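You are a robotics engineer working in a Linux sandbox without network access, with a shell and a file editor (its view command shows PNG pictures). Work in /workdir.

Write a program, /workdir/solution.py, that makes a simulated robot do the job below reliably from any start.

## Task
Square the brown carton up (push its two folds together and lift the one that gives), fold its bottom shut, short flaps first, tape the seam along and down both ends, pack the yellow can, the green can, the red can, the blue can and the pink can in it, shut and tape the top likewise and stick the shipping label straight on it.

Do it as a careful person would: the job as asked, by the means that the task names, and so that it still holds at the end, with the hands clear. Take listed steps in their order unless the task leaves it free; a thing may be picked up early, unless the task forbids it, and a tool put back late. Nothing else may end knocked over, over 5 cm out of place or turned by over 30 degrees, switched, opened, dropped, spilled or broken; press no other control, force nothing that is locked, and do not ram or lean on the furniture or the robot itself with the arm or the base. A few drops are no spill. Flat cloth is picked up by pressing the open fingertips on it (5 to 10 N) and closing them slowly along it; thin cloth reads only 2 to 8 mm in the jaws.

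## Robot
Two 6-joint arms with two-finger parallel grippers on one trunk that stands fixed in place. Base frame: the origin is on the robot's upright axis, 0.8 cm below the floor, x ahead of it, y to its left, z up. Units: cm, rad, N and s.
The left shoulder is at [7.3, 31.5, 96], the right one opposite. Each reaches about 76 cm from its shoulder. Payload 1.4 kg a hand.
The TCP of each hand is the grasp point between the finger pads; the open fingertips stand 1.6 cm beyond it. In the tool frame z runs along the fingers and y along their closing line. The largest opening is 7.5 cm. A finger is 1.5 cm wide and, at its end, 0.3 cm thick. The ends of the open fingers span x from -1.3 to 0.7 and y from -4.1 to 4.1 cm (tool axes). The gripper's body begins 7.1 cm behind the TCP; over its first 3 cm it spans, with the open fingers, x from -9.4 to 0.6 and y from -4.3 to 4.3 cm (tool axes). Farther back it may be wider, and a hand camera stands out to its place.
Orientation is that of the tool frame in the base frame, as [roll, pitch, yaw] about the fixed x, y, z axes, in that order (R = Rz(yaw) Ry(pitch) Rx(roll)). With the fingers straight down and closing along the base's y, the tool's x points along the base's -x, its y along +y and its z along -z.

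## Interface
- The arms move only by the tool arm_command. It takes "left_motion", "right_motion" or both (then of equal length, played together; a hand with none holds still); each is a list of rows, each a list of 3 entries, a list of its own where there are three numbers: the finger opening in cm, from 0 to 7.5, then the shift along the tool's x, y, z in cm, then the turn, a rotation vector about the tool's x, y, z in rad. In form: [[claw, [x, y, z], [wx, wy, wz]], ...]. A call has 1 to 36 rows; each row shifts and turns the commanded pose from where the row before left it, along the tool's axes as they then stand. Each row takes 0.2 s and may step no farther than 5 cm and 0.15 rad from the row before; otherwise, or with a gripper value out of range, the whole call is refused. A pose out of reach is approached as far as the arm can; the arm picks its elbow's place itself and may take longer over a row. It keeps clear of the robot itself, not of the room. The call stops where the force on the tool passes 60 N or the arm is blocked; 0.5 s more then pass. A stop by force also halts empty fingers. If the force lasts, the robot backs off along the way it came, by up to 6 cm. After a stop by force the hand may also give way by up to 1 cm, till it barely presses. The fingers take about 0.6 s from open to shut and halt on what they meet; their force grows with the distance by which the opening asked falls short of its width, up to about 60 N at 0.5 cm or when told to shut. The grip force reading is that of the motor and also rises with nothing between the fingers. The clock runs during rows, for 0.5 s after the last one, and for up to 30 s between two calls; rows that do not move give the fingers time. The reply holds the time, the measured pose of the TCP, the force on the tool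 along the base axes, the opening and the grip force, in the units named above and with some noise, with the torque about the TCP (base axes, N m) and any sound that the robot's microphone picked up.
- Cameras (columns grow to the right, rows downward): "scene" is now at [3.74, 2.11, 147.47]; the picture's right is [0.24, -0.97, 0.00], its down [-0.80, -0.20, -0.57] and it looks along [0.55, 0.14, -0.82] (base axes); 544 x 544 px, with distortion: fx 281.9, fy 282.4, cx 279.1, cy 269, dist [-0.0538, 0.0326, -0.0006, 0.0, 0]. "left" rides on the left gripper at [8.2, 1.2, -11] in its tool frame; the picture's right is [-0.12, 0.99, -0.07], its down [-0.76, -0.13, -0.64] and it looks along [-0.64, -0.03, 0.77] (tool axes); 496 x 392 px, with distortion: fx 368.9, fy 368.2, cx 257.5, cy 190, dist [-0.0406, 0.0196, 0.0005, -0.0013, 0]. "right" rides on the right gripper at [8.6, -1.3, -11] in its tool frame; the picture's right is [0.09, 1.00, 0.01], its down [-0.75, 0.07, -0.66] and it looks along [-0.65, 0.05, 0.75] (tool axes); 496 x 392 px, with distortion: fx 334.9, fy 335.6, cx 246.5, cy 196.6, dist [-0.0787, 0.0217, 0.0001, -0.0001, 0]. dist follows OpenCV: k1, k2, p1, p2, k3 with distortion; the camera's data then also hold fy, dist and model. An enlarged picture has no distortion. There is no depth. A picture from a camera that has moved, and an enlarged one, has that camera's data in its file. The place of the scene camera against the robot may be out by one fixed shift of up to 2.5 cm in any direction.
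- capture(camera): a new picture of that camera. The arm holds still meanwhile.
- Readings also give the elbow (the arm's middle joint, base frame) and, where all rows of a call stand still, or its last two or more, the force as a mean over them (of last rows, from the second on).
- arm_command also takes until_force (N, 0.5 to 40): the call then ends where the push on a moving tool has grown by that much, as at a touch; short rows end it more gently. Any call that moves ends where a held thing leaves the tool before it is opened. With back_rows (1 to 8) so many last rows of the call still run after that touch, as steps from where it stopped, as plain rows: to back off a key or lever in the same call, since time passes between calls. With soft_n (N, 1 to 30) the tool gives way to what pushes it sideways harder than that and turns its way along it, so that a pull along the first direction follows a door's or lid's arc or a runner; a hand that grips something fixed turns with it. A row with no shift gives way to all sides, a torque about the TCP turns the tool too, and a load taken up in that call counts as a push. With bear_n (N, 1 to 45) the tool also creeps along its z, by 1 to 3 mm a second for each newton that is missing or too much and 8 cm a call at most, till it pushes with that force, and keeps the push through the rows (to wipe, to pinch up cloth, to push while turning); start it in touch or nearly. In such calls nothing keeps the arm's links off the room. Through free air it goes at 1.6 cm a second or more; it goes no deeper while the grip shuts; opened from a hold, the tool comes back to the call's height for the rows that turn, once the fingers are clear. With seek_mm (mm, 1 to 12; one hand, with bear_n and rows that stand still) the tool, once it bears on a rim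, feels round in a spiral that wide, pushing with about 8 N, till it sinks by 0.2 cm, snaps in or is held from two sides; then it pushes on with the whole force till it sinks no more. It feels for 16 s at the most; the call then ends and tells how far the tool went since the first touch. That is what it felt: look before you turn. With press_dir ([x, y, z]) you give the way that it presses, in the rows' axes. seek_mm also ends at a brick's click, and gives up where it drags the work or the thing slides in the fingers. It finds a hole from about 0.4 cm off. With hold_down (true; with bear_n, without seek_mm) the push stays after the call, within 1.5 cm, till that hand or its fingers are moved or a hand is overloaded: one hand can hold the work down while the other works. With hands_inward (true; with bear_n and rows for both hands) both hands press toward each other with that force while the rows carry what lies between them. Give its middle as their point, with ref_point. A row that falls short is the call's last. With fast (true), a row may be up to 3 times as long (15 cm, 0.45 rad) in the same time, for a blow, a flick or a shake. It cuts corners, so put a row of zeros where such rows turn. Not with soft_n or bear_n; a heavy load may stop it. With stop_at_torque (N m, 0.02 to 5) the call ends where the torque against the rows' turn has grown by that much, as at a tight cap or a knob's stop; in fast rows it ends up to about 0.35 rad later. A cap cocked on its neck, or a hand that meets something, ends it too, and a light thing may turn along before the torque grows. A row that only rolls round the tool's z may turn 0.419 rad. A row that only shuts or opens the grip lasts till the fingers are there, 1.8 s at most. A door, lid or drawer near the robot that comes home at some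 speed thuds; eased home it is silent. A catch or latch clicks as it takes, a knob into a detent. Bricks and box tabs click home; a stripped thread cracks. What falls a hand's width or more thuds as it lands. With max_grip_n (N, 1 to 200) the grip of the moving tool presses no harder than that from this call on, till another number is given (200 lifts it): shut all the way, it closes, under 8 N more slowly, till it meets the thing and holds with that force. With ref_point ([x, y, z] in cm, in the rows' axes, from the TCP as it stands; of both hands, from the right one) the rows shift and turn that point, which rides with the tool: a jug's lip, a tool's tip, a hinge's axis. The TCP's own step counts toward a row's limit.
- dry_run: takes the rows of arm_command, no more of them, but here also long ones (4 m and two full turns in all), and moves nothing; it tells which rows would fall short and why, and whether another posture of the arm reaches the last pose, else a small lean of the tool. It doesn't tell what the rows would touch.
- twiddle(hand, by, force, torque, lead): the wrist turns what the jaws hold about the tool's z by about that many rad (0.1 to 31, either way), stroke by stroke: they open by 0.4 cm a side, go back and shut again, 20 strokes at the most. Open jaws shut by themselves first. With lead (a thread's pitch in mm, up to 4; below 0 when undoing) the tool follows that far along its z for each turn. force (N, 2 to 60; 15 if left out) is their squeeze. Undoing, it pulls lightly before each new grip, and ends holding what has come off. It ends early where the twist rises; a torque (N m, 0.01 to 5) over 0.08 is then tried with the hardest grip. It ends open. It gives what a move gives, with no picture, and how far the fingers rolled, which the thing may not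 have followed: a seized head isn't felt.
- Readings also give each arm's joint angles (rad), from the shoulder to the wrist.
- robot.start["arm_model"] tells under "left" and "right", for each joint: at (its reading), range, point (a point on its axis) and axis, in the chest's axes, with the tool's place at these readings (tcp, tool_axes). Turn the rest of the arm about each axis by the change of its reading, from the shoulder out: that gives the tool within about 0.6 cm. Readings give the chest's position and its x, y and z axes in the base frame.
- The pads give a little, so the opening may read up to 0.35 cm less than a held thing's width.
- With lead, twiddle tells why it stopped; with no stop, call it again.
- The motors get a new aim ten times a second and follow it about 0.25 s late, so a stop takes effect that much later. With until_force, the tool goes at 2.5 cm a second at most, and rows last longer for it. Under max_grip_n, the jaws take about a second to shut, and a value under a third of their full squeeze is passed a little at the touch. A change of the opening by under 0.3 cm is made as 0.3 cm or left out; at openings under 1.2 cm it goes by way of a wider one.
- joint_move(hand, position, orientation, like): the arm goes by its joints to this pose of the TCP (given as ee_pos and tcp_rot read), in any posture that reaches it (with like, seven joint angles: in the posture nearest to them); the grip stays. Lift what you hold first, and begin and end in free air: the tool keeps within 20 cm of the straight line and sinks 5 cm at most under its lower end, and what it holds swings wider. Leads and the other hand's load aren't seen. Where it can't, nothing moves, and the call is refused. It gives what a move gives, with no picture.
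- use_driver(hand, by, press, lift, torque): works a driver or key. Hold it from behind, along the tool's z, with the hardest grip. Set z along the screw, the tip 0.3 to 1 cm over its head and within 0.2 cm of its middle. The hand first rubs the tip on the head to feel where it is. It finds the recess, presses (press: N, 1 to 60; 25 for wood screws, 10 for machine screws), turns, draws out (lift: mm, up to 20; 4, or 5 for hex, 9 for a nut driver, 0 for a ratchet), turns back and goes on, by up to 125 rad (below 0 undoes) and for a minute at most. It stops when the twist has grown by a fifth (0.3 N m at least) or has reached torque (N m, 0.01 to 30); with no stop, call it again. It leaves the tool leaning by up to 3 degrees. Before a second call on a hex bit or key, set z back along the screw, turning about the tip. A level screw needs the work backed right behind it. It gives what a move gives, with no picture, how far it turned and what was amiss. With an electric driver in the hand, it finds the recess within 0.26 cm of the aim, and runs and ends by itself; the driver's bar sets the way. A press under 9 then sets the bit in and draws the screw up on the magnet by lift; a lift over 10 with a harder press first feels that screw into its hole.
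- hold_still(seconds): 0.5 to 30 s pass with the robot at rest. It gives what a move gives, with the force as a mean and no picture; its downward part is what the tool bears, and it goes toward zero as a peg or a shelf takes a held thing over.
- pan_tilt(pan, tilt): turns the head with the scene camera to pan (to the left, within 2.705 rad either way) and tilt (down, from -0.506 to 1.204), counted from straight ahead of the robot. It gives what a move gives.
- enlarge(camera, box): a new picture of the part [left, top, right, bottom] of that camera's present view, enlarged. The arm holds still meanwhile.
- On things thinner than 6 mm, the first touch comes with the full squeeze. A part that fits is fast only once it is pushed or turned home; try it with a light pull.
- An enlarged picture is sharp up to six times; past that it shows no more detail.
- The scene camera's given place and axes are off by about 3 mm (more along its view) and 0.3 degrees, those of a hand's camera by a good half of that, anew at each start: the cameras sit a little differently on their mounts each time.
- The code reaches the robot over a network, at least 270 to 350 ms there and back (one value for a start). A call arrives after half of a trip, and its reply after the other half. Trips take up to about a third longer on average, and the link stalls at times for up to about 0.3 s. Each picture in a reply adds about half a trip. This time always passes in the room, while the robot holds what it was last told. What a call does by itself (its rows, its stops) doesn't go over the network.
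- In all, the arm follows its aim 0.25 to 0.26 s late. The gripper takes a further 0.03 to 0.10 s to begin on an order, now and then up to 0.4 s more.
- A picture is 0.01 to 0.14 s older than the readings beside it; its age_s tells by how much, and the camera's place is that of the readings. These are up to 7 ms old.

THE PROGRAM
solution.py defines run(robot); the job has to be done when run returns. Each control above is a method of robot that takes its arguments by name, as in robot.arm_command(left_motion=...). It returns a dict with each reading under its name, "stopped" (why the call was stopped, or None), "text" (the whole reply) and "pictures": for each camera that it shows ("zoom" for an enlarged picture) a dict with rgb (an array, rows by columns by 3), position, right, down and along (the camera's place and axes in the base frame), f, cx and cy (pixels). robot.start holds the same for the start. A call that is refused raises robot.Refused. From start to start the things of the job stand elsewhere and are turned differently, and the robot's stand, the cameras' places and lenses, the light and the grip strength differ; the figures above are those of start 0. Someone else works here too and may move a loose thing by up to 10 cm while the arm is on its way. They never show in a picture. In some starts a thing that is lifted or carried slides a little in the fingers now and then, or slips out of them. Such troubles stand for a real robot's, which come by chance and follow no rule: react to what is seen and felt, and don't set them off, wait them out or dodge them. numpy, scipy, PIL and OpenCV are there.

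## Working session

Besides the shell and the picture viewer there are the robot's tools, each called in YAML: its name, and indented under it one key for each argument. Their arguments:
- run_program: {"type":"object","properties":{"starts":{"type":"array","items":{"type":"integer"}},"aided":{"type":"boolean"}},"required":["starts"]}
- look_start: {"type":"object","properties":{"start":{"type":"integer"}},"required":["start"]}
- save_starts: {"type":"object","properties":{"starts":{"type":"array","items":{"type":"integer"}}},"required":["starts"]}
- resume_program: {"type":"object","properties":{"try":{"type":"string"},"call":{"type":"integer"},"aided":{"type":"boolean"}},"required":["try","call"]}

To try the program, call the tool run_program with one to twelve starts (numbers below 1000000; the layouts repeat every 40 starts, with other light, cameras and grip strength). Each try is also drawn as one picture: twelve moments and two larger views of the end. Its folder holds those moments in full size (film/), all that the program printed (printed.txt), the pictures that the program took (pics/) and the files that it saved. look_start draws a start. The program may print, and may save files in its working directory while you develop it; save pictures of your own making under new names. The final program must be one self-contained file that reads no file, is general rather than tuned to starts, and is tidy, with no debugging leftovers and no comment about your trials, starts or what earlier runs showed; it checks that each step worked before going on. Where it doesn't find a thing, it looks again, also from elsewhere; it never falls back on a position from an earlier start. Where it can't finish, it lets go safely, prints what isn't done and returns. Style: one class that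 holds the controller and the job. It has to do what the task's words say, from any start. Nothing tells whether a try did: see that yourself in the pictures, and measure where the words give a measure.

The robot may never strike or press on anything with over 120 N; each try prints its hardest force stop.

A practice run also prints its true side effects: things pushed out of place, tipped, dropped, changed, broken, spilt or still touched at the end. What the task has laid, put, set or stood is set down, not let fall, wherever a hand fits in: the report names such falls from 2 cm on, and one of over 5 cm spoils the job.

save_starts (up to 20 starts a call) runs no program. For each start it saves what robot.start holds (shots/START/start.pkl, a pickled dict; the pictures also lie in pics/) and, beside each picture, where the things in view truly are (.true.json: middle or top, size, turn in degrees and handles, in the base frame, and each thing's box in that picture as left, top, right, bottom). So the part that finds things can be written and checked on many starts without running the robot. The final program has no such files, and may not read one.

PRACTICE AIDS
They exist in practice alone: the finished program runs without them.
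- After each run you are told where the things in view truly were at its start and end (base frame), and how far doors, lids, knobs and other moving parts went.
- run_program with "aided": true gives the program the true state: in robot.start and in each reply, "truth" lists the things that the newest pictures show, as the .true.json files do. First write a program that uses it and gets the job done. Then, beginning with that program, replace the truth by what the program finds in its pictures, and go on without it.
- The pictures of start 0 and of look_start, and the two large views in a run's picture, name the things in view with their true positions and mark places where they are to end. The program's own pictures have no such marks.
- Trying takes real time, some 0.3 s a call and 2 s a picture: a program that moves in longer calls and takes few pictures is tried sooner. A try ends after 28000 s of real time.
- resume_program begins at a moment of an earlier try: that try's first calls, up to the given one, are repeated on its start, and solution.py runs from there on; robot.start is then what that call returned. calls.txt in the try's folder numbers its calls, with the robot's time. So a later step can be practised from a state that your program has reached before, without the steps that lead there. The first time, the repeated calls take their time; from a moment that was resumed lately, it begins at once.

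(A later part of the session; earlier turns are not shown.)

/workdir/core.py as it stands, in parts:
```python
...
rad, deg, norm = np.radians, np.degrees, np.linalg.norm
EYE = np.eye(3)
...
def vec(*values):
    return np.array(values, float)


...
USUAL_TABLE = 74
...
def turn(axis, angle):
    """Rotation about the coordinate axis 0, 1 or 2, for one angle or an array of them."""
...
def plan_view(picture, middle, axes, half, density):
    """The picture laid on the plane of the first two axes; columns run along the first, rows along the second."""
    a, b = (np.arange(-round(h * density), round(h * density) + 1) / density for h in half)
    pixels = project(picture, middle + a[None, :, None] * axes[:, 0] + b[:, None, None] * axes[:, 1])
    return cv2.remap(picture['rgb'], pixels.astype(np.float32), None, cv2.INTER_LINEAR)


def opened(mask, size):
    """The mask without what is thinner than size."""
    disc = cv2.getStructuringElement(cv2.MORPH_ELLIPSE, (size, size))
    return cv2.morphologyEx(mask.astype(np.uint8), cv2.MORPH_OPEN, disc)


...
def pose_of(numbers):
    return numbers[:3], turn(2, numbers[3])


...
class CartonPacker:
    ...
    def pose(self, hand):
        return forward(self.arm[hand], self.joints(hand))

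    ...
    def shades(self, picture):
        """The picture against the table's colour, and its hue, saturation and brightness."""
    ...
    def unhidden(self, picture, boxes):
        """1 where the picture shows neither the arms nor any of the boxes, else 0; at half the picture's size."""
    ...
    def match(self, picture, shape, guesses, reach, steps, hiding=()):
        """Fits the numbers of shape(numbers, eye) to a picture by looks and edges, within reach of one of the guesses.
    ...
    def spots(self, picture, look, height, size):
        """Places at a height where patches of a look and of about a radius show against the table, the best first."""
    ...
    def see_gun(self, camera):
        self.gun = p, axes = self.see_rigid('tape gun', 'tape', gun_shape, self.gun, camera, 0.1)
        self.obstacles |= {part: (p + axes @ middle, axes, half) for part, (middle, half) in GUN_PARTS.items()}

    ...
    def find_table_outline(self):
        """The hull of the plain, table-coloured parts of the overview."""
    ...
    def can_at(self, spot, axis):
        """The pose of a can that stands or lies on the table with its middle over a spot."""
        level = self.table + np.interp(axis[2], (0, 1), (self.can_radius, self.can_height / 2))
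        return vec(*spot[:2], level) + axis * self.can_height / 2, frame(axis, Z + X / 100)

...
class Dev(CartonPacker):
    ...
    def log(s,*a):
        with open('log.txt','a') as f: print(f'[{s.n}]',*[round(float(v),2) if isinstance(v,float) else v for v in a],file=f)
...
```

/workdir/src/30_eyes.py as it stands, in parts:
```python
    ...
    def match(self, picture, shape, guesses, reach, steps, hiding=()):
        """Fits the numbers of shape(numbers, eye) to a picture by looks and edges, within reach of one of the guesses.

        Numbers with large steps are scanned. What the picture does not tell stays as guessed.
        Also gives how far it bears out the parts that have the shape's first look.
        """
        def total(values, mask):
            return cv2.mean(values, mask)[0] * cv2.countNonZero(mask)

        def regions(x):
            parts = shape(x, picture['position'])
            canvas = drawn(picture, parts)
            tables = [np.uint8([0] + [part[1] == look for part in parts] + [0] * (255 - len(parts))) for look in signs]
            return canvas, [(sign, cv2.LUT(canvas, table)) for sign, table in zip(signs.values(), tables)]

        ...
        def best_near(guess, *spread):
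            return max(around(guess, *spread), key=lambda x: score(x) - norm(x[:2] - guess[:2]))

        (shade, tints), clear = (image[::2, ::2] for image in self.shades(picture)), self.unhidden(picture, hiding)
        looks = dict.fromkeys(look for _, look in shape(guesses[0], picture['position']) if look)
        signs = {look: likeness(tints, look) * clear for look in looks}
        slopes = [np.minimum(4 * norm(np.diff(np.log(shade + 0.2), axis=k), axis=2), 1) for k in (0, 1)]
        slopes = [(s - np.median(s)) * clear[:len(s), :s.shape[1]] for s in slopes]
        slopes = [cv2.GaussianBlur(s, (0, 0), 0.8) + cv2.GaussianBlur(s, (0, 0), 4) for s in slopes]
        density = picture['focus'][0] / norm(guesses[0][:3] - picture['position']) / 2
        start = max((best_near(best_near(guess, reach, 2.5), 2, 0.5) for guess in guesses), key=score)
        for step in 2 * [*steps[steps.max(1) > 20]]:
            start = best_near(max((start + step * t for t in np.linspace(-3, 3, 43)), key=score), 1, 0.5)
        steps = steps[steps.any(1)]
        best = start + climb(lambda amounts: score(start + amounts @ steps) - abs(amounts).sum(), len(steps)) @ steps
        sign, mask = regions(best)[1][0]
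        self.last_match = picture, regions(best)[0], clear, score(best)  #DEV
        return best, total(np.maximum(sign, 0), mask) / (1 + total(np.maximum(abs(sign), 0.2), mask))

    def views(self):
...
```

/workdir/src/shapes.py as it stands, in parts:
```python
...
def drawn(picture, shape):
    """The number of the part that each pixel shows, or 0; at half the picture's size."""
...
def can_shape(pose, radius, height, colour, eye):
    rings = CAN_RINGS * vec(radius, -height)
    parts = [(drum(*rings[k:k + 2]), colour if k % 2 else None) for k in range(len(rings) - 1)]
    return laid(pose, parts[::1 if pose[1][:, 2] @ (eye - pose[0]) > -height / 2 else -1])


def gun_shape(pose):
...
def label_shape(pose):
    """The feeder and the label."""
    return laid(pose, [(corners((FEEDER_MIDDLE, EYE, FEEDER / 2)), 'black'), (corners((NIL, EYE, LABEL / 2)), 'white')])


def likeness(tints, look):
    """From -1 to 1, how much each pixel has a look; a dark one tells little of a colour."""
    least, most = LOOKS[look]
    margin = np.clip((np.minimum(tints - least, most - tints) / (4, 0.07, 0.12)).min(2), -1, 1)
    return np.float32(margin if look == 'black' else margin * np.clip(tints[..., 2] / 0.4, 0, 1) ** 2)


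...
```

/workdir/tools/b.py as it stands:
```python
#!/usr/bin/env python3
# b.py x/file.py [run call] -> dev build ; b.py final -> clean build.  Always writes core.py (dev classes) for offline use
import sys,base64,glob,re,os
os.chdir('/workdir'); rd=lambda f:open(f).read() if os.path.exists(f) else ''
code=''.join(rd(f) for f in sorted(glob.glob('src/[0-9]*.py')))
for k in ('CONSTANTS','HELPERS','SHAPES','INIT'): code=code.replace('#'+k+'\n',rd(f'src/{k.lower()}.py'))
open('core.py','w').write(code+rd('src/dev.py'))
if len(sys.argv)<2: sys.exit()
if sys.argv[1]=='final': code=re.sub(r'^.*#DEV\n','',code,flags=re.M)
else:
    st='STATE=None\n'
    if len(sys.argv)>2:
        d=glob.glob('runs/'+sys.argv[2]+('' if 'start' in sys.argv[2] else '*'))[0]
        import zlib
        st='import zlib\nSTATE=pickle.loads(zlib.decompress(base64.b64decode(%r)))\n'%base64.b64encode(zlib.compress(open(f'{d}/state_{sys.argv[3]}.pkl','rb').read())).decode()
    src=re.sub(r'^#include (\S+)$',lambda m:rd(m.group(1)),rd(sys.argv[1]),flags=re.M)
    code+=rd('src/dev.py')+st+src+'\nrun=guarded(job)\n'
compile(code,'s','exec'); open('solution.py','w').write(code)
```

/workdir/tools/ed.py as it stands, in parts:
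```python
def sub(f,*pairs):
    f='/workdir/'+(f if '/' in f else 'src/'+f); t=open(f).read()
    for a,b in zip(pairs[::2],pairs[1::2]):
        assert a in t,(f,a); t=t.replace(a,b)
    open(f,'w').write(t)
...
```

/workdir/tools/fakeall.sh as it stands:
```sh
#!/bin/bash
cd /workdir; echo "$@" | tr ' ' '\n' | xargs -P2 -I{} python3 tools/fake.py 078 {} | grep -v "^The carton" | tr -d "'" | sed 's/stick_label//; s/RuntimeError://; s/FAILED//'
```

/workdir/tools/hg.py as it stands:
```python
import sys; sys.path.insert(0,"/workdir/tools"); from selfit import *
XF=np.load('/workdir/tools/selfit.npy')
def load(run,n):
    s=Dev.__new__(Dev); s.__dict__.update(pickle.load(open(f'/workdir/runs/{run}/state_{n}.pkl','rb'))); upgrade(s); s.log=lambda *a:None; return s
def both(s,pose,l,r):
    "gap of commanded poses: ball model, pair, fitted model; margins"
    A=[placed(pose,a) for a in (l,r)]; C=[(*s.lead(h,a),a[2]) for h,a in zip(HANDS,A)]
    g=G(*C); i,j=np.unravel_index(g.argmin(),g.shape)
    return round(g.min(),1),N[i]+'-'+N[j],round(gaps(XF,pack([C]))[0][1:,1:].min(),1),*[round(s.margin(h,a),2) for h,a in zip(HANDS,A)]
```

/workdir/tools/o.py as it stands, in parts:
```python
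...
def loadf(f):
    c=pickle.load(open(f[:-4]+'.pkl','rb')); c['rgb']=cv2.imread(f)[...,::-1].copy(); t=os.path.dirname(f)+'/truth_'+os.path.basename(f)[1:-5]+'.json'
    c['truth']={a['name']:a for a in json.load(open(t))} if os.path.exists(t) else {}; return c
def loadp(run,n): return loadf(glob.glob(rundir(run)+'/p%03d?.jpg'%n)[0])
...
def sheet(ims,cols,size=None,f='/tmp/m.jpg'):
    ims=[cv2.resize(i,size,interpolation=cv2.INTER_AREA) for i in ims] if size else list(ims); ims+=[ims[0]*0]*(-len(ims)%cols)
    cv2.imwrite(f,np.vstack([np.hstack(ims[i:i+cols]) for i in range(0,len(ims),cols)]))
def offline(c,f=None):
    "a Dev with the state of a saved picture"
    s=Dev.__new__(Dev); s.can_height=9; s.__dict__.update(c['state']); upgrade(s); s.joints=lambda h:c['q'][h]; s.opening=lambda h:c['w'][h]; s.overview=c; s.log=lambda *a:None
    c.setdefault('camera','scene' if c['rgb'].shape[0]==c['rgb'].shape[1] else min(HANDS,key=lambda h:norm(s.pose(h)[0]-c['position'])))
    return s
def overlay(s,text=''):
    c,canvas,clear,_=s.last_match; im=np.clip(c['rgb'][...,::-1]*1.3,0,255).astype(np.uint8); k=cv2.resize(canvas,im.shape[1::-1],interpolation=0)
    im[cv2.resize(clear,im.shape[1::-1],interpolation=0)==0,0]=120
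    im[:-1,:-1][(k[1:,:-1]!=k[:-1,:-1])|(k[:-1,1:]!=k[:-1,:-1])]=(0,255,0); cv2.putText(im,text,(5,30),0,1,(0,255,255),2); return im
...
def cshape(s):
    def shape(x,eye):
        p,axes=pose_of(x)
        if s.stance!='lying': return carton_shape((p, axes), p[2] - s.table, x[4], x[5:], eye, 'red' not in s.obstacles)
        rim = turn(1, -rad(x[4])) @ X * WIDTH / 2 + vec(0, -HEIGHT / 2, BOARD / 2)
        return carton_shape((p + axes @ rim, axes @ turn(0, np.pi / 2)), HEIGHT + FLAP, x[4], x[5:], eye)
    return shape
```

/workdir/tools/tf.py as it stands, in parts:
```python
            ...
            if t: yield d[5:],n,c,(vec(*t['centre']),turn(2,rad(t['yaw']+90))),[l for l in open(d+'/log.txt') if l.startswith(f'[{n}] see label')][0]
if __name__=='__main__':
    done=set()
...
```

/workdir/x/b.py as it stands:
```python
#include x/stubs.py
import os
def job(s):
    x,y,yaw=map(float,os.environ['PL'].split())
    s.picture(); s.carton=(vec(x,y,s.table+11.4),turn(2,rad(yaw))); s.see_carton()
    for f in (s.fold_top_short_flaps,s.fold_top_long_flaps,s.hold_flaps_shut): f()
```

View /tmp/m.jpg

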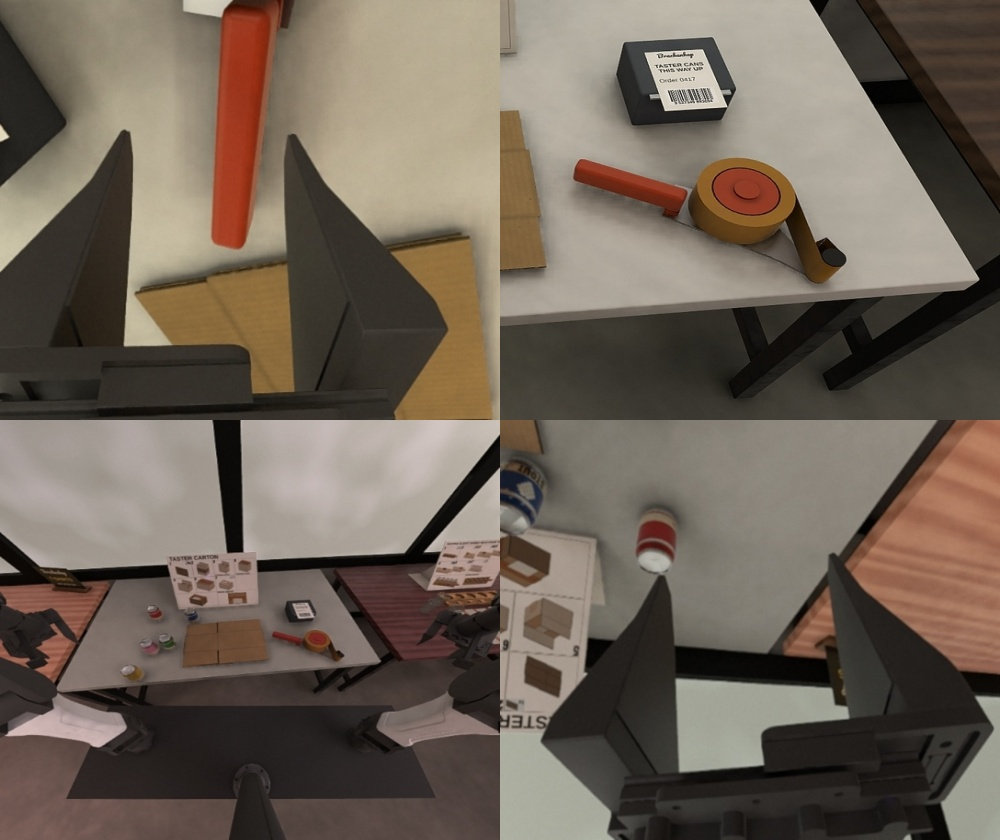

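```bash
cd /workdir; rm -f /tmp/m.jpg; cat > /tmp/a.py <<'E'
import sys; sys.path.insert(0,"/workdir/tools")
from hg import *; from o import *
c=loadp('126_start336',83); s=offline(c)
print(s.table_outline.reshape(-1,2)); print(s.white)
print(s.spots(c,'tape',s.table+2,16))
ov=loadp('126_start336',76)
view = plan_view(ov, vec(55, 0, s.table), EYE, (40, 85), 2).astype(np.float32)
shade = np.log((cv2.GaussianBlur(view, (0, 0), 1) + 10) / (s.white + 10))
change = cv2.morphologyEx(shade, cv2.MORPH_GRADIENT, np.ones((3, 3))).max(2)
plain = opened((change < 0.1) & (np.ptp(shade, axis=2) < 0.12) & (shade.mean(2) > -0.45), 5)
a=np.uint8(view[...,::-1]).copy(); b=a.copy(); b[plain>0,1]=255
cv2.polylines(b,[np.int32(2*(s.table_outline.reshape(-1,2)-vec(15,-85)))],True,(0,0,255))
d=np.uint8(np.clip(np.dstack([change/0.1,np.ptp(shade,axis=2)/0.12,-shade.mean(2)/0.45])*128,0,255))
sheet([a,b,d],3,(320,680))
E
python3 /tmp/a.py; grep -n "def likeness" -A10 src/*.py | cut -c1-170; grep -n "def gun_shape" -A22 src/shapes.py; sed -n 145,160p src/20_calib.py
```

```text
[[ 85.5  58. ]
 [ 85.   59.5]
 [ 74.5  78. ]
 [ 73.5  78.5]
 [ 71.5  78.5]
 [ 62.5  77.5]
 [ 40.5  75. ]
 [ 27.5  73.5]
 [ 26.   73. ]
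 [ 25.   72.5]
 [ 24.5  71.5]
 [ 24.5  70.5]
 [ 25.   66. ]
 [ 32.    8.5]
 [ 38.5 -22.5]
 [ 39.5 -24. ]
 [ 40.5 -24.5]
 [ 57.  -25.5]
 [ 57.5 -25.5]
 [ 59.5 -24.5]
 [ 72.  -14.5]
 [ 76.5   1. ]
 [ 85.5  56.5]]
[107.  84.  78.]
[]
src/shapes.py:69:def likeness(tints, look):
src/shapes.py-70-    """From -1 to 1, how much each pixel has a look; a dark one tells little of a colour."""
src/shapes.py-71-    least, most = LOOKS[look]
src/shapes.py-72-    margin = np.clip((np.minimum(tints - least, most - tints) / (4, 0.07, 0.12)).min(2), -1, 1)
src/shapes.py-73-    return np.float32(margin if look == 'black' else margin * np.clip(tints[..., 2] / 0.4, 0, 1) ** 2)
src/shapes.py-74-
src/shapes.py-75-
src/shapes.py-76-def around(guess, reach, step):
src/shapes.py-77-    """The guess, and copies of it with its first two numbers spread over a disc."""
src/shapes.py-78-    line = np.arange(-reach, reach + 0.1, step)
src/shapes.py-79-    return [guess] + [np.r_[guess[:2] + shift, guess[2:]] for shift in product(line, line) if norm(shift) <= reach]
55:def gun_shape(pose):
56-    roll, roller = drum((5.35, -2.4), (5.35, 2.4)), drum((1.2, -2.4), (1.2, 2.4))
57-    run = np.array([(x, y, z) for x, y in ((8, 3.6), (13.1, -5.6)) for z in (-2.4, 2.4)])
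58-    middle, half = GUN_PARTS['gun handle']
59-    return laid(pose, [(GUN_ROLLER + roller, None), (run, 'tape'), (GUN_ROLLER + roller[24:], 'black'),
60-                       (GUN_ROLL + roll, 'tape'), (corners((middle, EYE, half)), 'red'),
61-                       (GUN_ROLL + roll[24:], 'tape'), (GUN_ROLL + drum((3.7, 2.4)), 'red')])
62-
63-
64-def label_shape(pose):
65-    """The feeder and the label."""
66-    return laid(pose, [(corners((FEEDER_MIDDLE, EYE, FEEDER / 2)), 'black'), (corners((NIL, EYE, LABEL / 2)), 'white')])
67-
68-
69-def likeness(tints, look):
70-    """From -1 to 1, how much each pixel has a look; a dark one tells little of a colour."""
71-    least, most = LOOKS[look]
72-    margin = np.clip((np.minimum(tints - least, most - tints) / (4, 0.07, 0.12)).min(2), -1, 1)
73-    return np.float32(margin if look == 'black' else margin * np.clip(tints[..., 2] / 0.4, 0, 1) ** 2)
74-
75-
76-def around(guess, reach, step):
77-    """The guess, and copies of it with its first two numbers spread over a disc."""
        self.log('tips', [round(0.08 * float(norm(m)), 2) for m in self.misses if len(m) == 3], 'views', [round(float(np.median(abs(m))), 1) for m in self.misses if len(m) > 3], 'scatter', deg(v['scatter']).std(), 'joints', deg(v['joints']).round(1).tolist(), 'scene', v['scene'][:3])  #DEV
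        eye = self.overview['position'] + v['scene'][:3]
        return eye + to_leaflet + v['plane'][0] * unit(to_leaflet), unit(frame(to_leaflet, Z) @ vec(*v['plane'][1:], 1))

    def calibrate(self):
        """Finds the errors of the arms and of the scene camera from views of the leaflet and the fingertips."""
        self.park(*HANDS)
        self.call('pan_tilt', pan=0, tilt=0.95)
        self.overview = self.picture()
        self.white = np.median(plan_view(self.overview, vec(50, 0, USUAL_TABLE), EYE, (20, 55), 1), axis=(0, 1))
        middle = self.find_leaflet()
        self.obstacles['leaflet'] = (middle, frame(Z, middle), vec(12, 24, 15))
        sheet = self.picture(at=middle, half=24)
        print_on_sheet, sights = self.features(sheet), []
        for hand in HANDS:
            before = len(sights)
```

View /tmp/m.jpg

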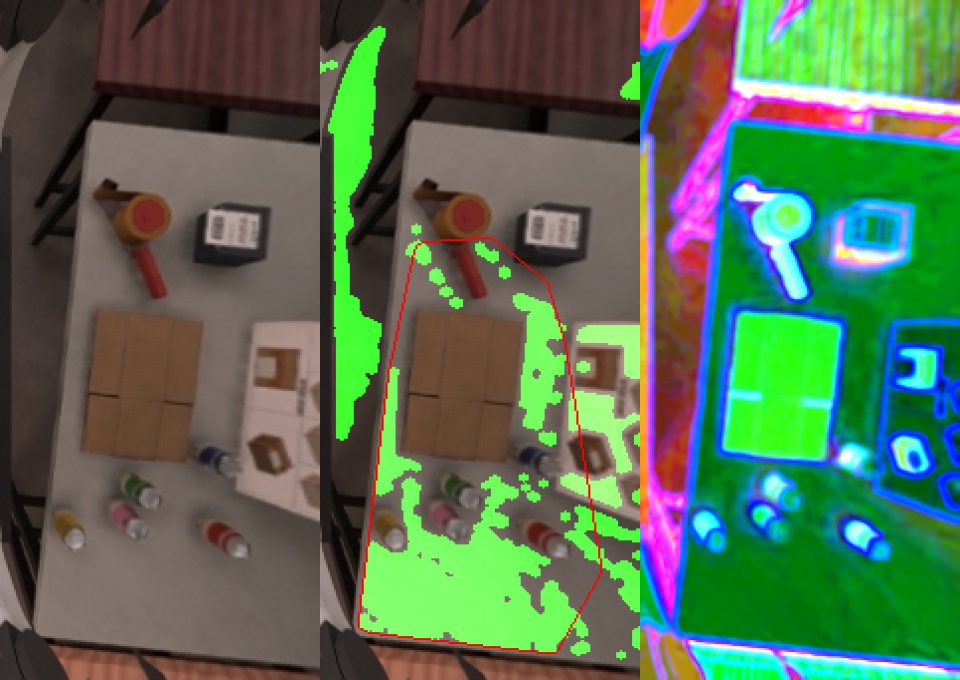

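```bash
cd /workdir; rm -f /tmp/m.jpg; ls -d runs/*/ | wc -l; ls runs/*/p004s.jpg | sed 's/.*start//; s/\/.*//' | sort -un | wc -l; ls shots | wc -l; ls tools; cat > /tmp/a.py <<'E'
import sys; sys.path.insert(0,"/workdir/tools")
from hg import *; from o import *
D={}
for f in sorted(glob.glob('/workdir/runs/*/p004s.jpg')): D[int(f.split('start')[1].split('/')[0])]=f
def white2(ov):
    px=plan_view(ov, vec(50, 0, USUAL_TABLE), EYE, (20, 55), 1).reshape(-1,3)+1.0
    tint=px/px.sum(1)[:,None]
    off=norm(tint-np.median(tint,axis=0),axis=1)
    return np.median(px[off<np.percentile(off,40)],axis=0)-1
out=[]
for k,f in sorted(D.items()):
    c=loadf(f)
    w=np.median(plan_view(c, vec(50, 0, USUAL_TABLE), EYE, (20, 55), 1), axis=(0, 1)); w2=white2(c)
    out.append((np.ptp(np.log((w+10)/(w2+10))),k,w,w2))
out.sort(key=lambda t:-t[0])
for o in out[:14]: print(o)
print(np.percentile([o[0] for o in out],[10,50,90]))
print(np.percentile([o[3].mean()/o[2].mean() for o in out],[0,10,50,90,100]))
E
python3 /tmp/a.py
```

```text
266
109
40
b.py
cal3.py
cal4.py
cal_ba.py
cal_ba2.py
cal_data.py
ed.py
ends.py
fa.sh
fake.py
fake_old.py
fakeall.sh
fitballs.py
hg.py
jumps.py
last.sh
layouts.py
lg.sh
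mc.py
mk.py
mont.py
o.py
off.py
ov.py
pack.py
rips.py
selfc.py
selfit.npy
selfit.py
slides.py
slips.py
slog.sh
sum.sh
tc.py
tf.py
tf2.py
tg.py
tl.py
tl2.py
tr.py
ts.py
(np.float64(0.10894645385588551), 336, array([107.,  84.,  78.]), array([114., 101.,  94.]))
(np.float64(0.09849315359622368), 127, array([127., 116., 115.]), array([136., 136., 137.]))
(np.float64(0.07352377976371954), 327, array([129., 116., 104.]), array([152., 145., 133.]))
(np.float64(0.07248327642671988), 216, array([120., 101.,  94.]), array([133., 120., 113.]))
(np.float64(0.07136763894714958), 2, array([148., 127., 118.]), array([167., 151., 144.]))
(np.float64(0.06778653972988123), 162, array([141., 134., 114.]), array([155., 153., 135.]))
(np.float64(0.06604292281185908), 147, array([141., 134., 125.]), array([150., 153., 142.]))
(np.float64(0.06302601979888256), 247, array([117.,  94.,  79.]), array([128., 108.,  93.]))
(np.float64(0.05458744579335772), 86, array([133., 129., 105.]), array([136., 138., 114.]))
(np.float64(0.052842481374379933), 5, array([142., 125., 119.]), array([142., 132., 126.]))
(np.float64(0.05218575317057019), 0, array([115., 102.,  89.]), array([115., 108.,  94.]))
(np.float64(0.049646145390111376), 7, array([144., 142., 134.]), array([163., 167., 160.]))
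(np.float64(0.046783867879167634), 120, array([104.,  96.,  89.]), array([107., 104.,  96.]))
(np.float64(0.04332512473837363), 148, array([110.,  97.,  98.]), array([123., 113., 115.]))
[0.   0.02 0.05]
[1.01 1.04 1.08 1.14 1.26]
```

```bash
cd /workdir; rm -f /tmp/m.jpg; cat > tools/outl.py <<'E'
import sys; sys.path.insert(0,"/workdir/tools")
from hg import *; from o import *
D={}
for f in sorted(glob.glob('/workdir/runs/*/p004s.jpg')): D[int(f.split('start')[1].split('/')[0])]=f
def white2(ov):
    px=plan_view(ov, vec(50, 0, USUAL_TABLE), EYE, (20, 55), 1).reshape(-1,3)+1.0
    tint=px/px.mean(1)[:,None]
    off=norm(tint-np.median(tint,axis=0),axis=1)
    return np.median(tint[off<np.percentile(off,40)],axis=0)*np.median(px.mean(1))
def white3(ov):
    px=plan_view(ov, vec(50, 0, USUAL_TABLE), EYE, (20, 55), 1).reshape(-1,3)+1.0
    return np.median(px/px.mean(1)[:,None],axis=0)*np.median(px.mean(1))
if __name__=='__main__':
  rows=[]
  for k,f in sorted(D.items(),key=lambda t:(t[0]%40,t[0])):
    c=loadf(f); s=Dev.__new__(Dev); s.overview=c; s.table=74
    r=[]; 
    for w in (np.median(plan_view(c, vec(50, 0, USUAL_TABLE), EYE, (20, 55), 1), axis=(0, 1)), white2(c), white3(c)):
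        s.white=w; s.find_table_outline(); r.append((cv2.contourArea(s.table_outline),s.table_outline))
    rows.append((k,c,r,np.ptp(np.log(white2(c)/white3(c)))))
  print(' '.join('%d:%d/%d/%d'%(k,*[a[0]/100 for a in r]) for k,c,r,d in rows))
  print(np.percentile([r[3] for r in rows],[50,90,100]))
  rows.sort(key=lambda t:-np.ptp([a[0] for a in t[2]]))
  ims=[]
  for k,c,r,d in rows[:12]:
    v=plan_view(c, vec(55, 0, 74), EYE, (40, 85), 2)[...,::-1].copy()
    for (a,o),col in zip(r,((0,0,255),(0,255,0),(255,0,0))): cv2.polylines(v,[np.int32(2*(o.reshape(-1,2)-vec(15,-85)))],True,col)
    cv2.putText(v,str(k),(3,14),0,0.5,(0,255,255)); ims.append(v)
  sheet(ims,6)
E
python3 tools/outl.py
```

```text
0:61/80/80 80:80/80/80 120:82/82/82 240:81/81/81 41:92/92/92 81:94/94/94 121:93/93/93 241:95/95/95 281:93/93/93 321:93/93/93 2:55/65/65 162:114/114/114 3:86/86/86 43:84/84/84 83:86/86/86 123:84/84/84 243:86/86/86 323:85/85/85 44:88/88/88 84:88/88/88 124:91/91/91 244:93/93/93 5:93/93/93 45:94/94/94 85:94/94/94 245:91/91/91 46:103/103/103 86:98/98/98 246:97/97/97 7:79/79/79 127:35/78/78 247:76/77/77 327:79/79/79 48:93/93/93 88:99/99/99 248:97/97/97 49:85/85/85 89:84/84/84 249:85/85/85 10:96/96/96 50:94/94/94 90:94/94/94 130:98/98/98 250:96/96/96 330:98/98/98 51:89/89/89 131:90/90/90 251:89/89/89 12:96/96/96 52:94/94/94 252:98/98/98 53:84/84/84 253:83/83/83 333:85/85/85 54:93/93/93 254:94/94/94 55:84/84/84 95:84/84/84 255:83/83/83 176:80/80/80 216:57/79/79 296:81/81/81 336:42/80/80 17:92/92/92 97:94/94/94 257:88/88/88 18:91/91/91 258:91/91/91 139:95/95/95 259:93/93/93 60:86/86/86 260:86/86/86 340:86/86/86 181:89/89/89 301:92/92/92 341:93/93/93 182:92/92/92 183:82/82/82 184:88/96/96 185:80/80/80 225:79/79/79 186:84/84/84 147:81/81/81 267:82/82/82 148:82/82/82 268:81/81/81 189:85/85/85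 190:78/78/78 191:91/91/91 231:91/91/91 311:91/91/91 351:92/92/92 112:96/96/96 272:96/96/96 193:87/87/87 353:93/93/93 114:87/87/87 274:88/88/88 195:88/88/88 196:89/89/89 316:91/91/91 356:87/87/87 197:80/80/80 317:79/79/79 357:80/80/80 198:89/89/89 318:90/90/90 199:84/84/84 319:84/84/84
[0.01 0.01 0.03]
```

View /tmp/m.jpg

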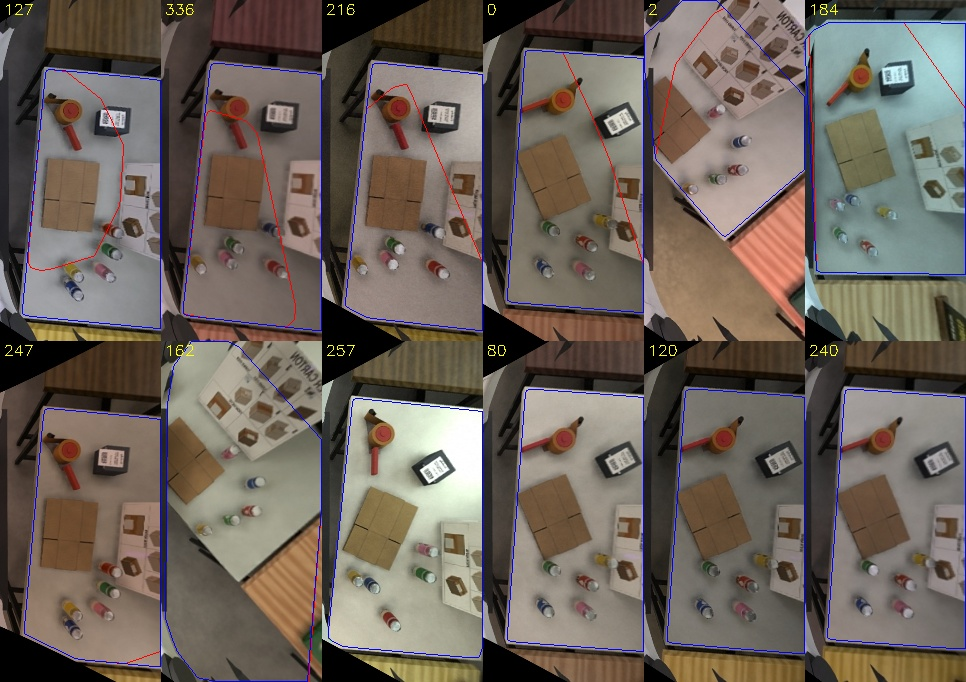

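```bash
cd /workdir; rm -f /tmp/m.jpg; sed -n 1,54p src/shapes.py | grep -n "'" | cut -c1-190; cat > tools/shares.py <<'E'
import sys,re; sys.path.insert(0,"/workdir/tools")
from hg import *; from o import *; from outl import white3
from multiprocessing import Pool
def share(s,c,parts,look):
    tints=s.shades(c)[1][::2,::2]; clear=s.unhidden(c,[])
    canvas=drawn(c,parts); m=np.isin(canvas,[i+1 for i,p in enumerate(parts) if p[1]==look])
    sign=(likeness(tints,look)*clear)[m]
    return np.maximum(sign,0).sum()/(1+np.maximum(abs(sign),.2).sum())
def one(d):
    out=[]; 
    if not os.path.exists(d+'/p004s.jpg'): return out
    w=white3(loadf(d+'/p004s.jpg')); cnt={}
    for l in open(d+'/log.txt'):
        m=re.match(r'\[(\d+)\] see (tape gun|\w+ can|label on its feeder|carton) \[([^\]]*)\] (\S+)(?: off \[([^\]]*)\])?',l)
        if not m: continue
        n,name,x,sh=int(m[1]),m[2],np.array(m[3].split(),float),float(m[4]); x[3]=rad(x[3])
        if name!='carton' and (not m[5] or norm(np.array(m[5].split(),float)[:2])>2.5):
            if name!='tape gun' or not m[5]: continue
            name='false gun'
        fs=glob.glob(d+'/p%03d?.jpg'%n)
        if not fs: continue
        cam=fs[0][-5]
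        if 'gun' not in name and (cam in 'lr' or cnt.get(name,0)>=1): continue
        cnt[name]=cnt.get(name,0)+1
        c=loadf(fs[0]); s=offline(c)
        if 'gun' in name: parts,looks=gun_shape(pose_of(x)),('tape','red')
        elif 'can' in name: parts,looks=can_shape(s.can_at(x,Z),x[5],x[6],name.split()[0],c['position']),(name.split()[0],)
        elif name=='carton': parts,looks=cshape(s)(x,c['position']),('card',)
        else: parts,looks=label_shape(pose_of(x)),('black','white')
        for look in looks:
            w0=s.white; a=share(s,c,parts,look); s.white=w; b=share(s,c,parts,look); s.white=w0
            out.append((name,look,cam,a,b,d.split('/')[-1],n))
    return out
if __name__=='__main__':
    D={}
    for f in sorted(glob.glob('/workdir/runs/*/p004s.jpg')):
        if int(f.split('/')[-2][:3])>=85: D[int(f.split('start')[1].split('/')[0])]=os.path.dirname(f)
    R=sum(Pool(2).map(one,list(D.values())),[]); print(len(D))
    for key in sorted({r[:3] for r in R}):
        v=[r for r in R if r[:3]==key]; v.sort(key=lambda r:r[4])
        print(key,len(v),np.percentile([r[3] for r in v],[0,5,50,100]),np.percentile([r[4] for r in v],[0,5,50,100]),v[0][5:])
E
python3 tools/shares.py
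```

```text
23:    """The number of the part that each pixel shows, or 0; at half the picture's size."""
24:    canvas = np.zeros(picture['rgb'][::2, ::2].shape[:2], np.uint8)
26:        points = points[unit(points - picture['position']) @ picture['axes'][:, 2] > 0.4]
36:    sides = [(0.5, floor - 2 * Z, 'any') if filled else (-1, floor - depth * Z, 'card')]
45:                          corners((middle, np.c_[half, along, normal], vec(1, reach / 2, BOARD / 2))), 'card'))multiprocessing.pool.RemoteTraceback: 
"""
Traceback (most recent call last):
  File "/workdir/tools/shares.py", line 27, in one
    elif 'can' in name: parts,looks=can_shape(s.can_at(x,Z),x[5],x[6],name.split()[0],c['position']),(name.split()[0],)
                                                            ~^^^
IndexError: index 5 is out of bounds for axis 0 with size 5
"""

The above exception was the direct cause of the following exception:

Traceback (most recent call last):
  File "/workdir/tools/shares.py", line 38, in <module>
    R=sum(Pool(2).map(one,list(D.values())),[]); print(len(D))
          ~~~~~~~~~~~^^^^^^^^^^^^^^^^^^^^^^
IndexError: index 5 is out of bounds for axis 0 with size 5
```

```bash
cd /workdir; sed -i "s/        fs=glob.glob(d+'\/p%03d?.jpg'%n)/        if 'can' in name and len(x)!=7: continue\n        fs=glob.glob(d+'\/p%03d?.jpg'%n)/" tools/shares.py; python3 tools/shares.py 2>&1 | tail -30 | cut -c1-170
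```

```text
96
('blue can', 'blue', 'z') 42 [0.54 0.65 0.77 0.91] [0.54 0.64 0.76 0.91] ('114_start318', 97)
('carton', 'card', 'z') 86 [0.94 0.94 0.98 1.  ] [0.94 0.95 0.98 1.  ] ('100_start182', 80)
('false gun', 'red', 'r') 1 [0.79 0.79 0.79 0.79] [0.79 0.79 0.79 0.79] ('126_start353', 573)
('false gun', 'red', 'z') 11 [0.   0.   0.   0.01] [0.   0.   0.   0.01] ('095_start131', 87)
('false gun', 'tape', 'r') 1 [0. 0. 0. 0.] [0. 0. 0. 0.] ('126_start353', 573)
('false gun', 'tape', 'z') 11 [0.   0.01 0.13 0.22] [0.   0.01 0.14 0.23] ('106_start252', 87)
('green can', 'green', 'z') 42 [0.48 0.58 0.77 0.93] [0.47 0.58 0.75 0.9 ] ('126_start340', 93)
('label on its feeder', 'black', 'z') 83 [0.81 0.91 0.95 0.98] [0.84 0.92 0.95 0.98] ('107_start259', 87)
('label on its feeder', 'white', 'z') 83 [0.9  0.94 0.98 1.  ] [0.9  0.94 0.98 1.  ] ('106_start243', 87)
('pink can', 'pink', 'z') 42 [0.66 0.71 0.81 0.93] [0.67 0.72 0.82 0.93] ('114_start318', 99)
('red can', 'red', 'z') 42 [0.56 0.6  0.74 0.88] [0.57 0.61 0.75 0.9 ] ('114_start316', 95)
('tape gun', 'red', 'r') 309 [0.75 0.94 0.97 1.  ] [0.75 0.94 0.97 1.  ] ('107_start259', 476)
('tape gun', 'red', 'z') 114 [0.92 0.92 0.94 0.99] [0.92 0.93 0.94 0.99] ('126_start323', 86)
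('tape gun', 'tape', 'r') 309 [0.   0.   0.95 1.  ] [0.   0.   0.95 1.  ] ('107_start258', 272)
('tape gun', 'tape', 'z') 114 [0.73 0.79 0.89 0.93] [0.74 0.81 0.9  0.94] ('107_start259', 84)
('yellow can', 'yellow', 'z') 42 [0.69 0.69 0.78 0.92] [0.67 0.69 0.78 0.93] ('114_start316', 91)
```

```bash
cd /workdir; grep -n "gun" runs/126_start353/log.txt | cut -c1-150; grep -c "see tape gun.*\] 0.0 " runs/1[0-2][0-9]_*/log.txt | grep -v ":0" | tr '\n' ' '; rm -f /tmp/m.jpg; cat > /tmp/a.py <<'E'
import sys; sys.path.insert(0,"/workdir/tools")
from hg import *; from o import *
ims=[]
for run,n in (('126_start353',573),('107_start258',272),('107_start259',476)):
    c=loadp(run,n); s=offline(c); s.picture=lambda *a,**k:c; s.seen=lambda *a:print(a); s.views=lambda:[]
    try: s.see_gun('right')
    except RuntimeError as e: print(e)
    ims.append(overlay(s))
sheet(ims,3,(400,316))
E
python3 /tmp/a.py
```

```text
7:[82] SEARCH tape gun
8:[84] see tape gun [ 36.8 -30.1  76.6 -81. ] 0.86 off [-0.3 -0.5  0.2 -0.4]
96:[236] see tape gun [ 36.5 -30.1  76.5 -81. ] 0.97 off [-0.6 -0.5  0.1 -0.4]
123:[278] see tape gun [ 36.  -30.6  76.5 -82. ] 0.99 off [-0.6 -0.4  0.1 -0.1]
260:[534] see tape gun [ 36.  -30.6  76.5 -82. ] 0.97 off [-0.6 -0.4  0.1  0.1]
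285:[573] see tape gun [ 35.5 -33.9  76.5 -82. ] 0.0 off [-0.1 -3.3  0.1  0.1]
286:[573] SEARCH tape gun
287:[577] see tape gun [ 35.3 -31.1  76.5 -82. ] 0.85 off [-0.3 -0.5  0.1  0.2]
289:[577] CHECKPOINT put_gun_back  t 1213.2
runs/100_start176/log.txt:1 runs/101_start162/log.txt:1 runs/101_start197/log.txt:1 runs/101_start198/log.txt:1 runs/106_start241/log.txt:1 runs/106_start251/log.txt:1 runs/106_start252/log.txt:1 runs/107_start253/log.txt:1 runs/107_start258/log.txt:2 runs/107_start259/log.txt:1 runs/126_start327/log.txt:28 runs/126_start353/log.txt:1 ('tape gun', array([ 35.52, -33.91,  76.53,  -1.43]), 0.0)
the tape gun is not to be seen
('tape gun', array([ 31.8 , -42.64,  76.48,  -1.74]), 0.0)
the tape gun is not to be seen
('tape gun', array([ 22.42, -35.28,  77.33,  -1.47]), 0.9665895941708318)
```

View /tmp/m.jpg

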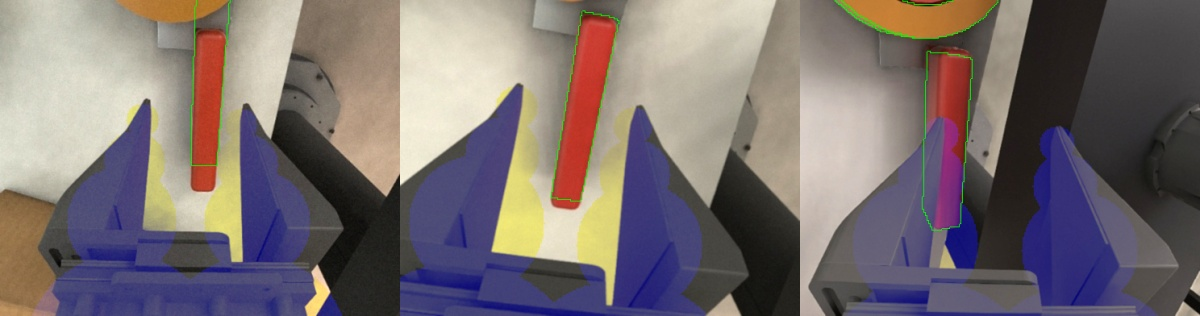

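```bash
cd /workdir; rm -f /tmp/m.jpg; sed -n 20,32p src/shapes.py; cat > /tmp/a.py <<'E'
import sys; sys.path.insert(0,"/workdir/tools")
from hg import *; from o import *
ims=[]
c=loadp('126_start353',573); s=offline(c)
t=s.shades(c)[1]; print(t[8,200],t[100,260],t[100,60], s.gun[0], s.pose('right')[0], c['position'])
for y in (-29.5,-30.5,-31,-31.5,-32.5,-33.9):
    x,sh=s.match(c,lambda x,e:gun_shape(pose_of(x)),[vec(35.1-(y+31)*0.14,y,76.5,rad(-82))],0,np.diag([1e-3,1e-3,0,1e-3])); print(x,sh,s.last_match[3]); ims.append(overlay(s))
sheet(ims,3,(400,316))
E
python3 /tmp/a.py
```

```text
def drawn(picture, shape):
    """The number of the part that each pixel shows, or 0; at half the picture's size."""
    canvas = np.zeros(picture['rgb'][::2, ::2].shape[:2], np.uint8)
    for number, (points, _) in enumerate(shape, 1):
        points = points[unit(points - picture['position']) @ picture['axes'][:, 2] > 0.4]
        if len(points):
            cv2.fillConvexPoly(canvas, cv2.convexHull(np.int32(8 * project(picture, points))), number, shift=4)
    return canvas


def carton_shape(pose, depth, shear, flaps, eye, filled=False):
[31.73  0.68  0.88] [8.01 0.77 0.92] [195.43   0.03   1.09] [ 36.02 -30.63  76.53] [ 33.53 -24.71  84.97] [ 34.39 -29.63  97.84]
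[ 34.89 -31.    76.5   -1.43] 0.8321642844531841 39.73482111467567
[ 35.03 -31.    76.5   -1.43] 0.8552255896520414 45.50341734902987
[ 35.1  -31.    76.5   -1.43] 0.8655049857140829 46.45300250563079
[ 35.17 -31.5   76.5   -1.43] 0.99758429718342 44.75023258670634
[ 35.31 -31.5   76.5   -1.43] 0.9975042452502801 39.843002151998974
[ 35.51 -33.9   76.5   -1.43] 0.0 27.007275979142
```

View /tmp/m.jpg

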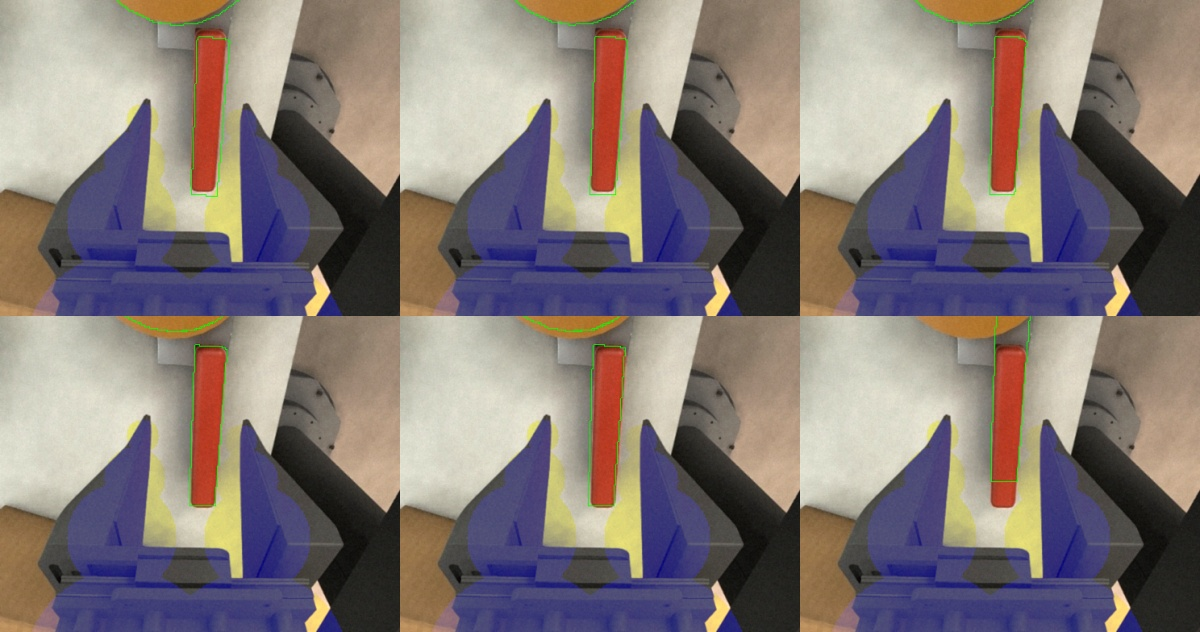

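```bash
cd /workdir; cat > /tmp/e.py <<'E'
import sys; sys.path.insert(0,'tools'); from ed import *
sub('src/30_eyes.py',
"""        start = max((best_near(best_near(guess, reach, 2.5), 2, 0.5) for guess in guesses), key=score)
""",
"""        rough = [guesses[0]] + [best_near(guess, reach, 2.5) for guess in guesses]
        start = max((best_near(x, 2, 0.5) for x in rough), key=score)
""",
"""        sign, mask = regions(best)[1][0]
""",
"""        telling = [(total(np.maximum(sign, 0), mask), total(np.maximum(abs(sign), 0.2), mask))
                   for look, (sign, mask) in zip(looks, regions(best)[1])
                   if look not in ('white', 'any') or len(looks) == 1]
        borne_out, told = np.sum(telling, axis=0)
""",
"""        return best, total(np.maximum(sign, 0), mask) / (1 + total(np.maximum(abs(sign), 0.2), mask))
""",
"""        return best, borne_out / (1 + told)
""",
"Also gives how far it bears out the parts that have the shape's first look.",
"Also gives how far it bears out the shape; pale parts, which look like the table, count only if all are pale.")
sub('src/20_calib.py',
"""        self.white = np.median(plan_view(self.overview, vec(50, 0, USUAL_TABLE), EYE, (20, 55), 1), axis=(0, 1))
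""",
"""        top = plan_view(self.overview, vec(50, 0, USUAL_TABLE), EYE, (20, 55), 1).reshape(-1, 3) + 1.0
        self.white = np.median(top / top.mean(1, keepdims=True), axis=0) * np.median(top.mean(1))
""")
E
sed -n 1,12p tools/ed.py; python3 /tmp/e.py; grep -n "self.match(" src/*.py | cut -c1-150; python3 tools/b.py; cat > tools/gunfit.py <<'E'
import sys,re; sys.path.insert(0,"/workdir/tools")
from hg import *; from o import *
from multiprocessing import Pool
def one(d):
    out=[]; rng=np.random.default_rng(1)
    for l in open(d+'/log.txt'):
        m=re.match(r'\[(\d+)\] see tape gun \[([^\]]*)\] (\S+) off \[([^\]]*)\]',l)
        if not m or not os.path.exists(d+'/p%03dr.jpg'%int(m[1])): continue
        true=np.array(m[2].split(),float)[:2]-np.array(m[4].split(),float)[:2]
        for amp in (0,3,7):
            c=loadf(d+'/p%03dr.jpg'%int(m[1])); s=offline(c); s.picture=lambda *a,**k:c; got=[]; s.seen=lambda *a:got.append(a); s.views=lambda:[]
            s.gun=(s.gun[0]+amp*turn(2,rng.uniform(0,7))@X,s.gun[1])
            try: s.see_gun('right')
            except RuntimeError as e: pass
            out.append((amp,norm(got[0][1][:2]-true),got[0][2],d.split('/')[-1],int(m[1])))
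    return out
if __name__=='__main__':
    R=sum(Pool(2).map(one,[os.path.dirname(f) for f in sorted(glob.glob('/workdir/runs/1[0-9][0-9]_*/p004s.jpg'))]),[])
    for amp in (0,3,7):
        v=[r for r in R if r[0]==amp]
        print(amp,len(v),np.percentile([r[1] for r in v],[50,95,99,100]),np.percentile([r[2] for r in v],[0,1,5,50]))
        print([(round(r[1],1),round(r[2],2),*r[3:]) for r in sorted(v,key=lambda r:-r[1])[:6]])
E
time python3 tools/gunfit.py 2>&1 | sed 's/np.float64//g' | cut -c1-300
```

```text
def sub(f,*pairs):
    f='/workdir/'+(f if '/' in f else 'src/'+f); t=open(f).read()
    for a,b in zip(pairs[::2],pairs[1::2]):
        assert a in t,(f,a); t=t.replace(a,b)
    open(f,'w').write(t)
def method(f,name,new):
    import re
    f='/workdir/src/'+f.split('/')[-1]; t=open(f).read(); m=re.search(r'(    @staticmethod\n)?    def '+name+r'\(.*?(?=\n    (def |@|# ---)|\Z)',t,re.S)
    open(f,'w').write(t[:m.start()]+new.strip('\n')+('\n' if new else '')+t[m.end()+(not new):])
src/30_eyes.py:115:            return self.match(picture, shape, starts, reach, steps, hiding)
src/30_eyes.py:204:        numbers, share = self.match(self.picture(at=pose[0], half=14), lambda x, eye: label_shape(pose_of(x))[1:],
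src/60_tape.py:84:        numbers, share = self.match(self.picture(at=roller, half=14), shape, guesses, 0, np.diag([0, 0, 0, 0.1]))
0 270 [0.81 1.31 1.52 1.64] [0.73 0.81 0.88 0.97]
[((1.6), (0.96), '107_start254', 277), ((1.6), (0.98), '107_start254', 318), ((1.5), (0.98), '107_start272', 318), ((1.5), (0.98), '107_start272', 532), ((1.5), (0.99), '107_start272', 575), ((1.5), (0.92), '101_start199', 225)]
3 270 [0.82 1.64 4.3  5.03] [0.68 0.75 0.86 0.96]
[((5.0), (0.88), '107_start258', 272), ((4.4), (0.76), '126_start353', 278), ((4.3), (0.78), '100_start189', 274), ((4.3), (0.73), '100_start190', 226), ((4.1), (0.76), '107_start272', 362), ((4.0), (0.68), '101_start199', 266)]
7 270 [0.85 2.79 4.89 6.57] [0.62 0.69 0.77 0.96]
[((6.6), (0.72), '126_start333', 251), ((6.0), (0.87), '107_start258', 272), ((5.0), (0.71), '106_start245', 287), ((4.8), (0.68), '100_start183', 265), ((4.1), (0.68), '126_start356', 292), ((3.8), (0.77), '126_start323', 598)]
real	0m58.487s
user	1m44.708s
sys	0m0.462s
```

```bash
cd /workdir; cat > /tmp/e.py <<'E'
import sys; sys.path.insert(0,'tools'); from ed import *
sub('src/30_eyes.py',
"[best_near(guess, reach, 2.5) for guess in guesses]",
"[best_near(guess, reach, 2.5 if len(guesses) > 1 else 1.25) for guess in guesses]")
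E
python3 /tmp/e.py; python3 tools/b.py; time python3 tools/gunfit.py 2>&1 | sed 's/np.float64//g' | cut -c1-300; cat tools/fa.sh; cat x/full.py
```

```text
0 270 [0.82 1.31 1.52 1.64] [0.73 0.81 0.88 0.97]
[((1.6), (0.96), '107_start254', 277), ((1.6), (0.98), '107_start254', 318), ((1.5), (0.98), '107_start272', 318), ((1.5), (0.98), '107_start272', 532), ((1.5), (0.99), '107_start272', 575), ((1.5), (0.92), '101_start199', 225)]
3 270 [0.81 1.34 1.66 3.48] [0.74 0.79 0.87 0.97]
[((3.5), (0.77), '100_start189', 229), ((2.0), (0.89), '100_start190', 534), ((1.7), (0.97), '107_start254', 318), ((1.7), (0.97), '107_start254', 277), ((1.6), (0.98), '107_start272', 532), ((1.5), (0.98), '107_start272', 575)]
7 270 [0.82 1.38 1.85 2.84] [0.73 0.81 0.88 0.97]
[((2.8), (0.96), '126_start327', 168), ((2.0), (0.96), '126_start327', 288), ((2.0), (0.9), '100_start190', 490), ((1.8), (0.96), '126_start327', 258), ((1.7), (0.97), '107_start254', 318), ((1.6), (0.96), '107_start254', 277)]
#!/bin/bash
cd /workdir; tools/fakeall.sh "$@" | sed 's/,\? \?fold_first_top_long_flap:hands: -0.[0-9]*//' | grep -v "^[0-9]* {} \[\]\|^Trying\|^Stopped" | cut -c1-240 | head -16
def job(s):
    if 'FAKE' in globals(): s.calibrate=lambda:(s.park(*HANDS),setattr(s,'overview',s.picture()))
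    s.work()
if 'FAKE' in globals(): exec(open('/workdir/x/fakestubs.py').read())
real	1m29.381s
user	2m44.579s
sys	0m0.266s
```

```bash
cd /workdir
python3 tools/b.py x/full.py; tools/fa.sh 7 16 0 1
```

```text
16 {open_carton:gun handle: -0.58, fold_top_short_flaps:hands: -0.1} [] press_label  t 905.1
7 {open_carton:red: -1.2} [] press_label  t 906.6
1 {go_to_can:body: -0.16, take_can:body: -1.02} [] press_label  t 876.7
```

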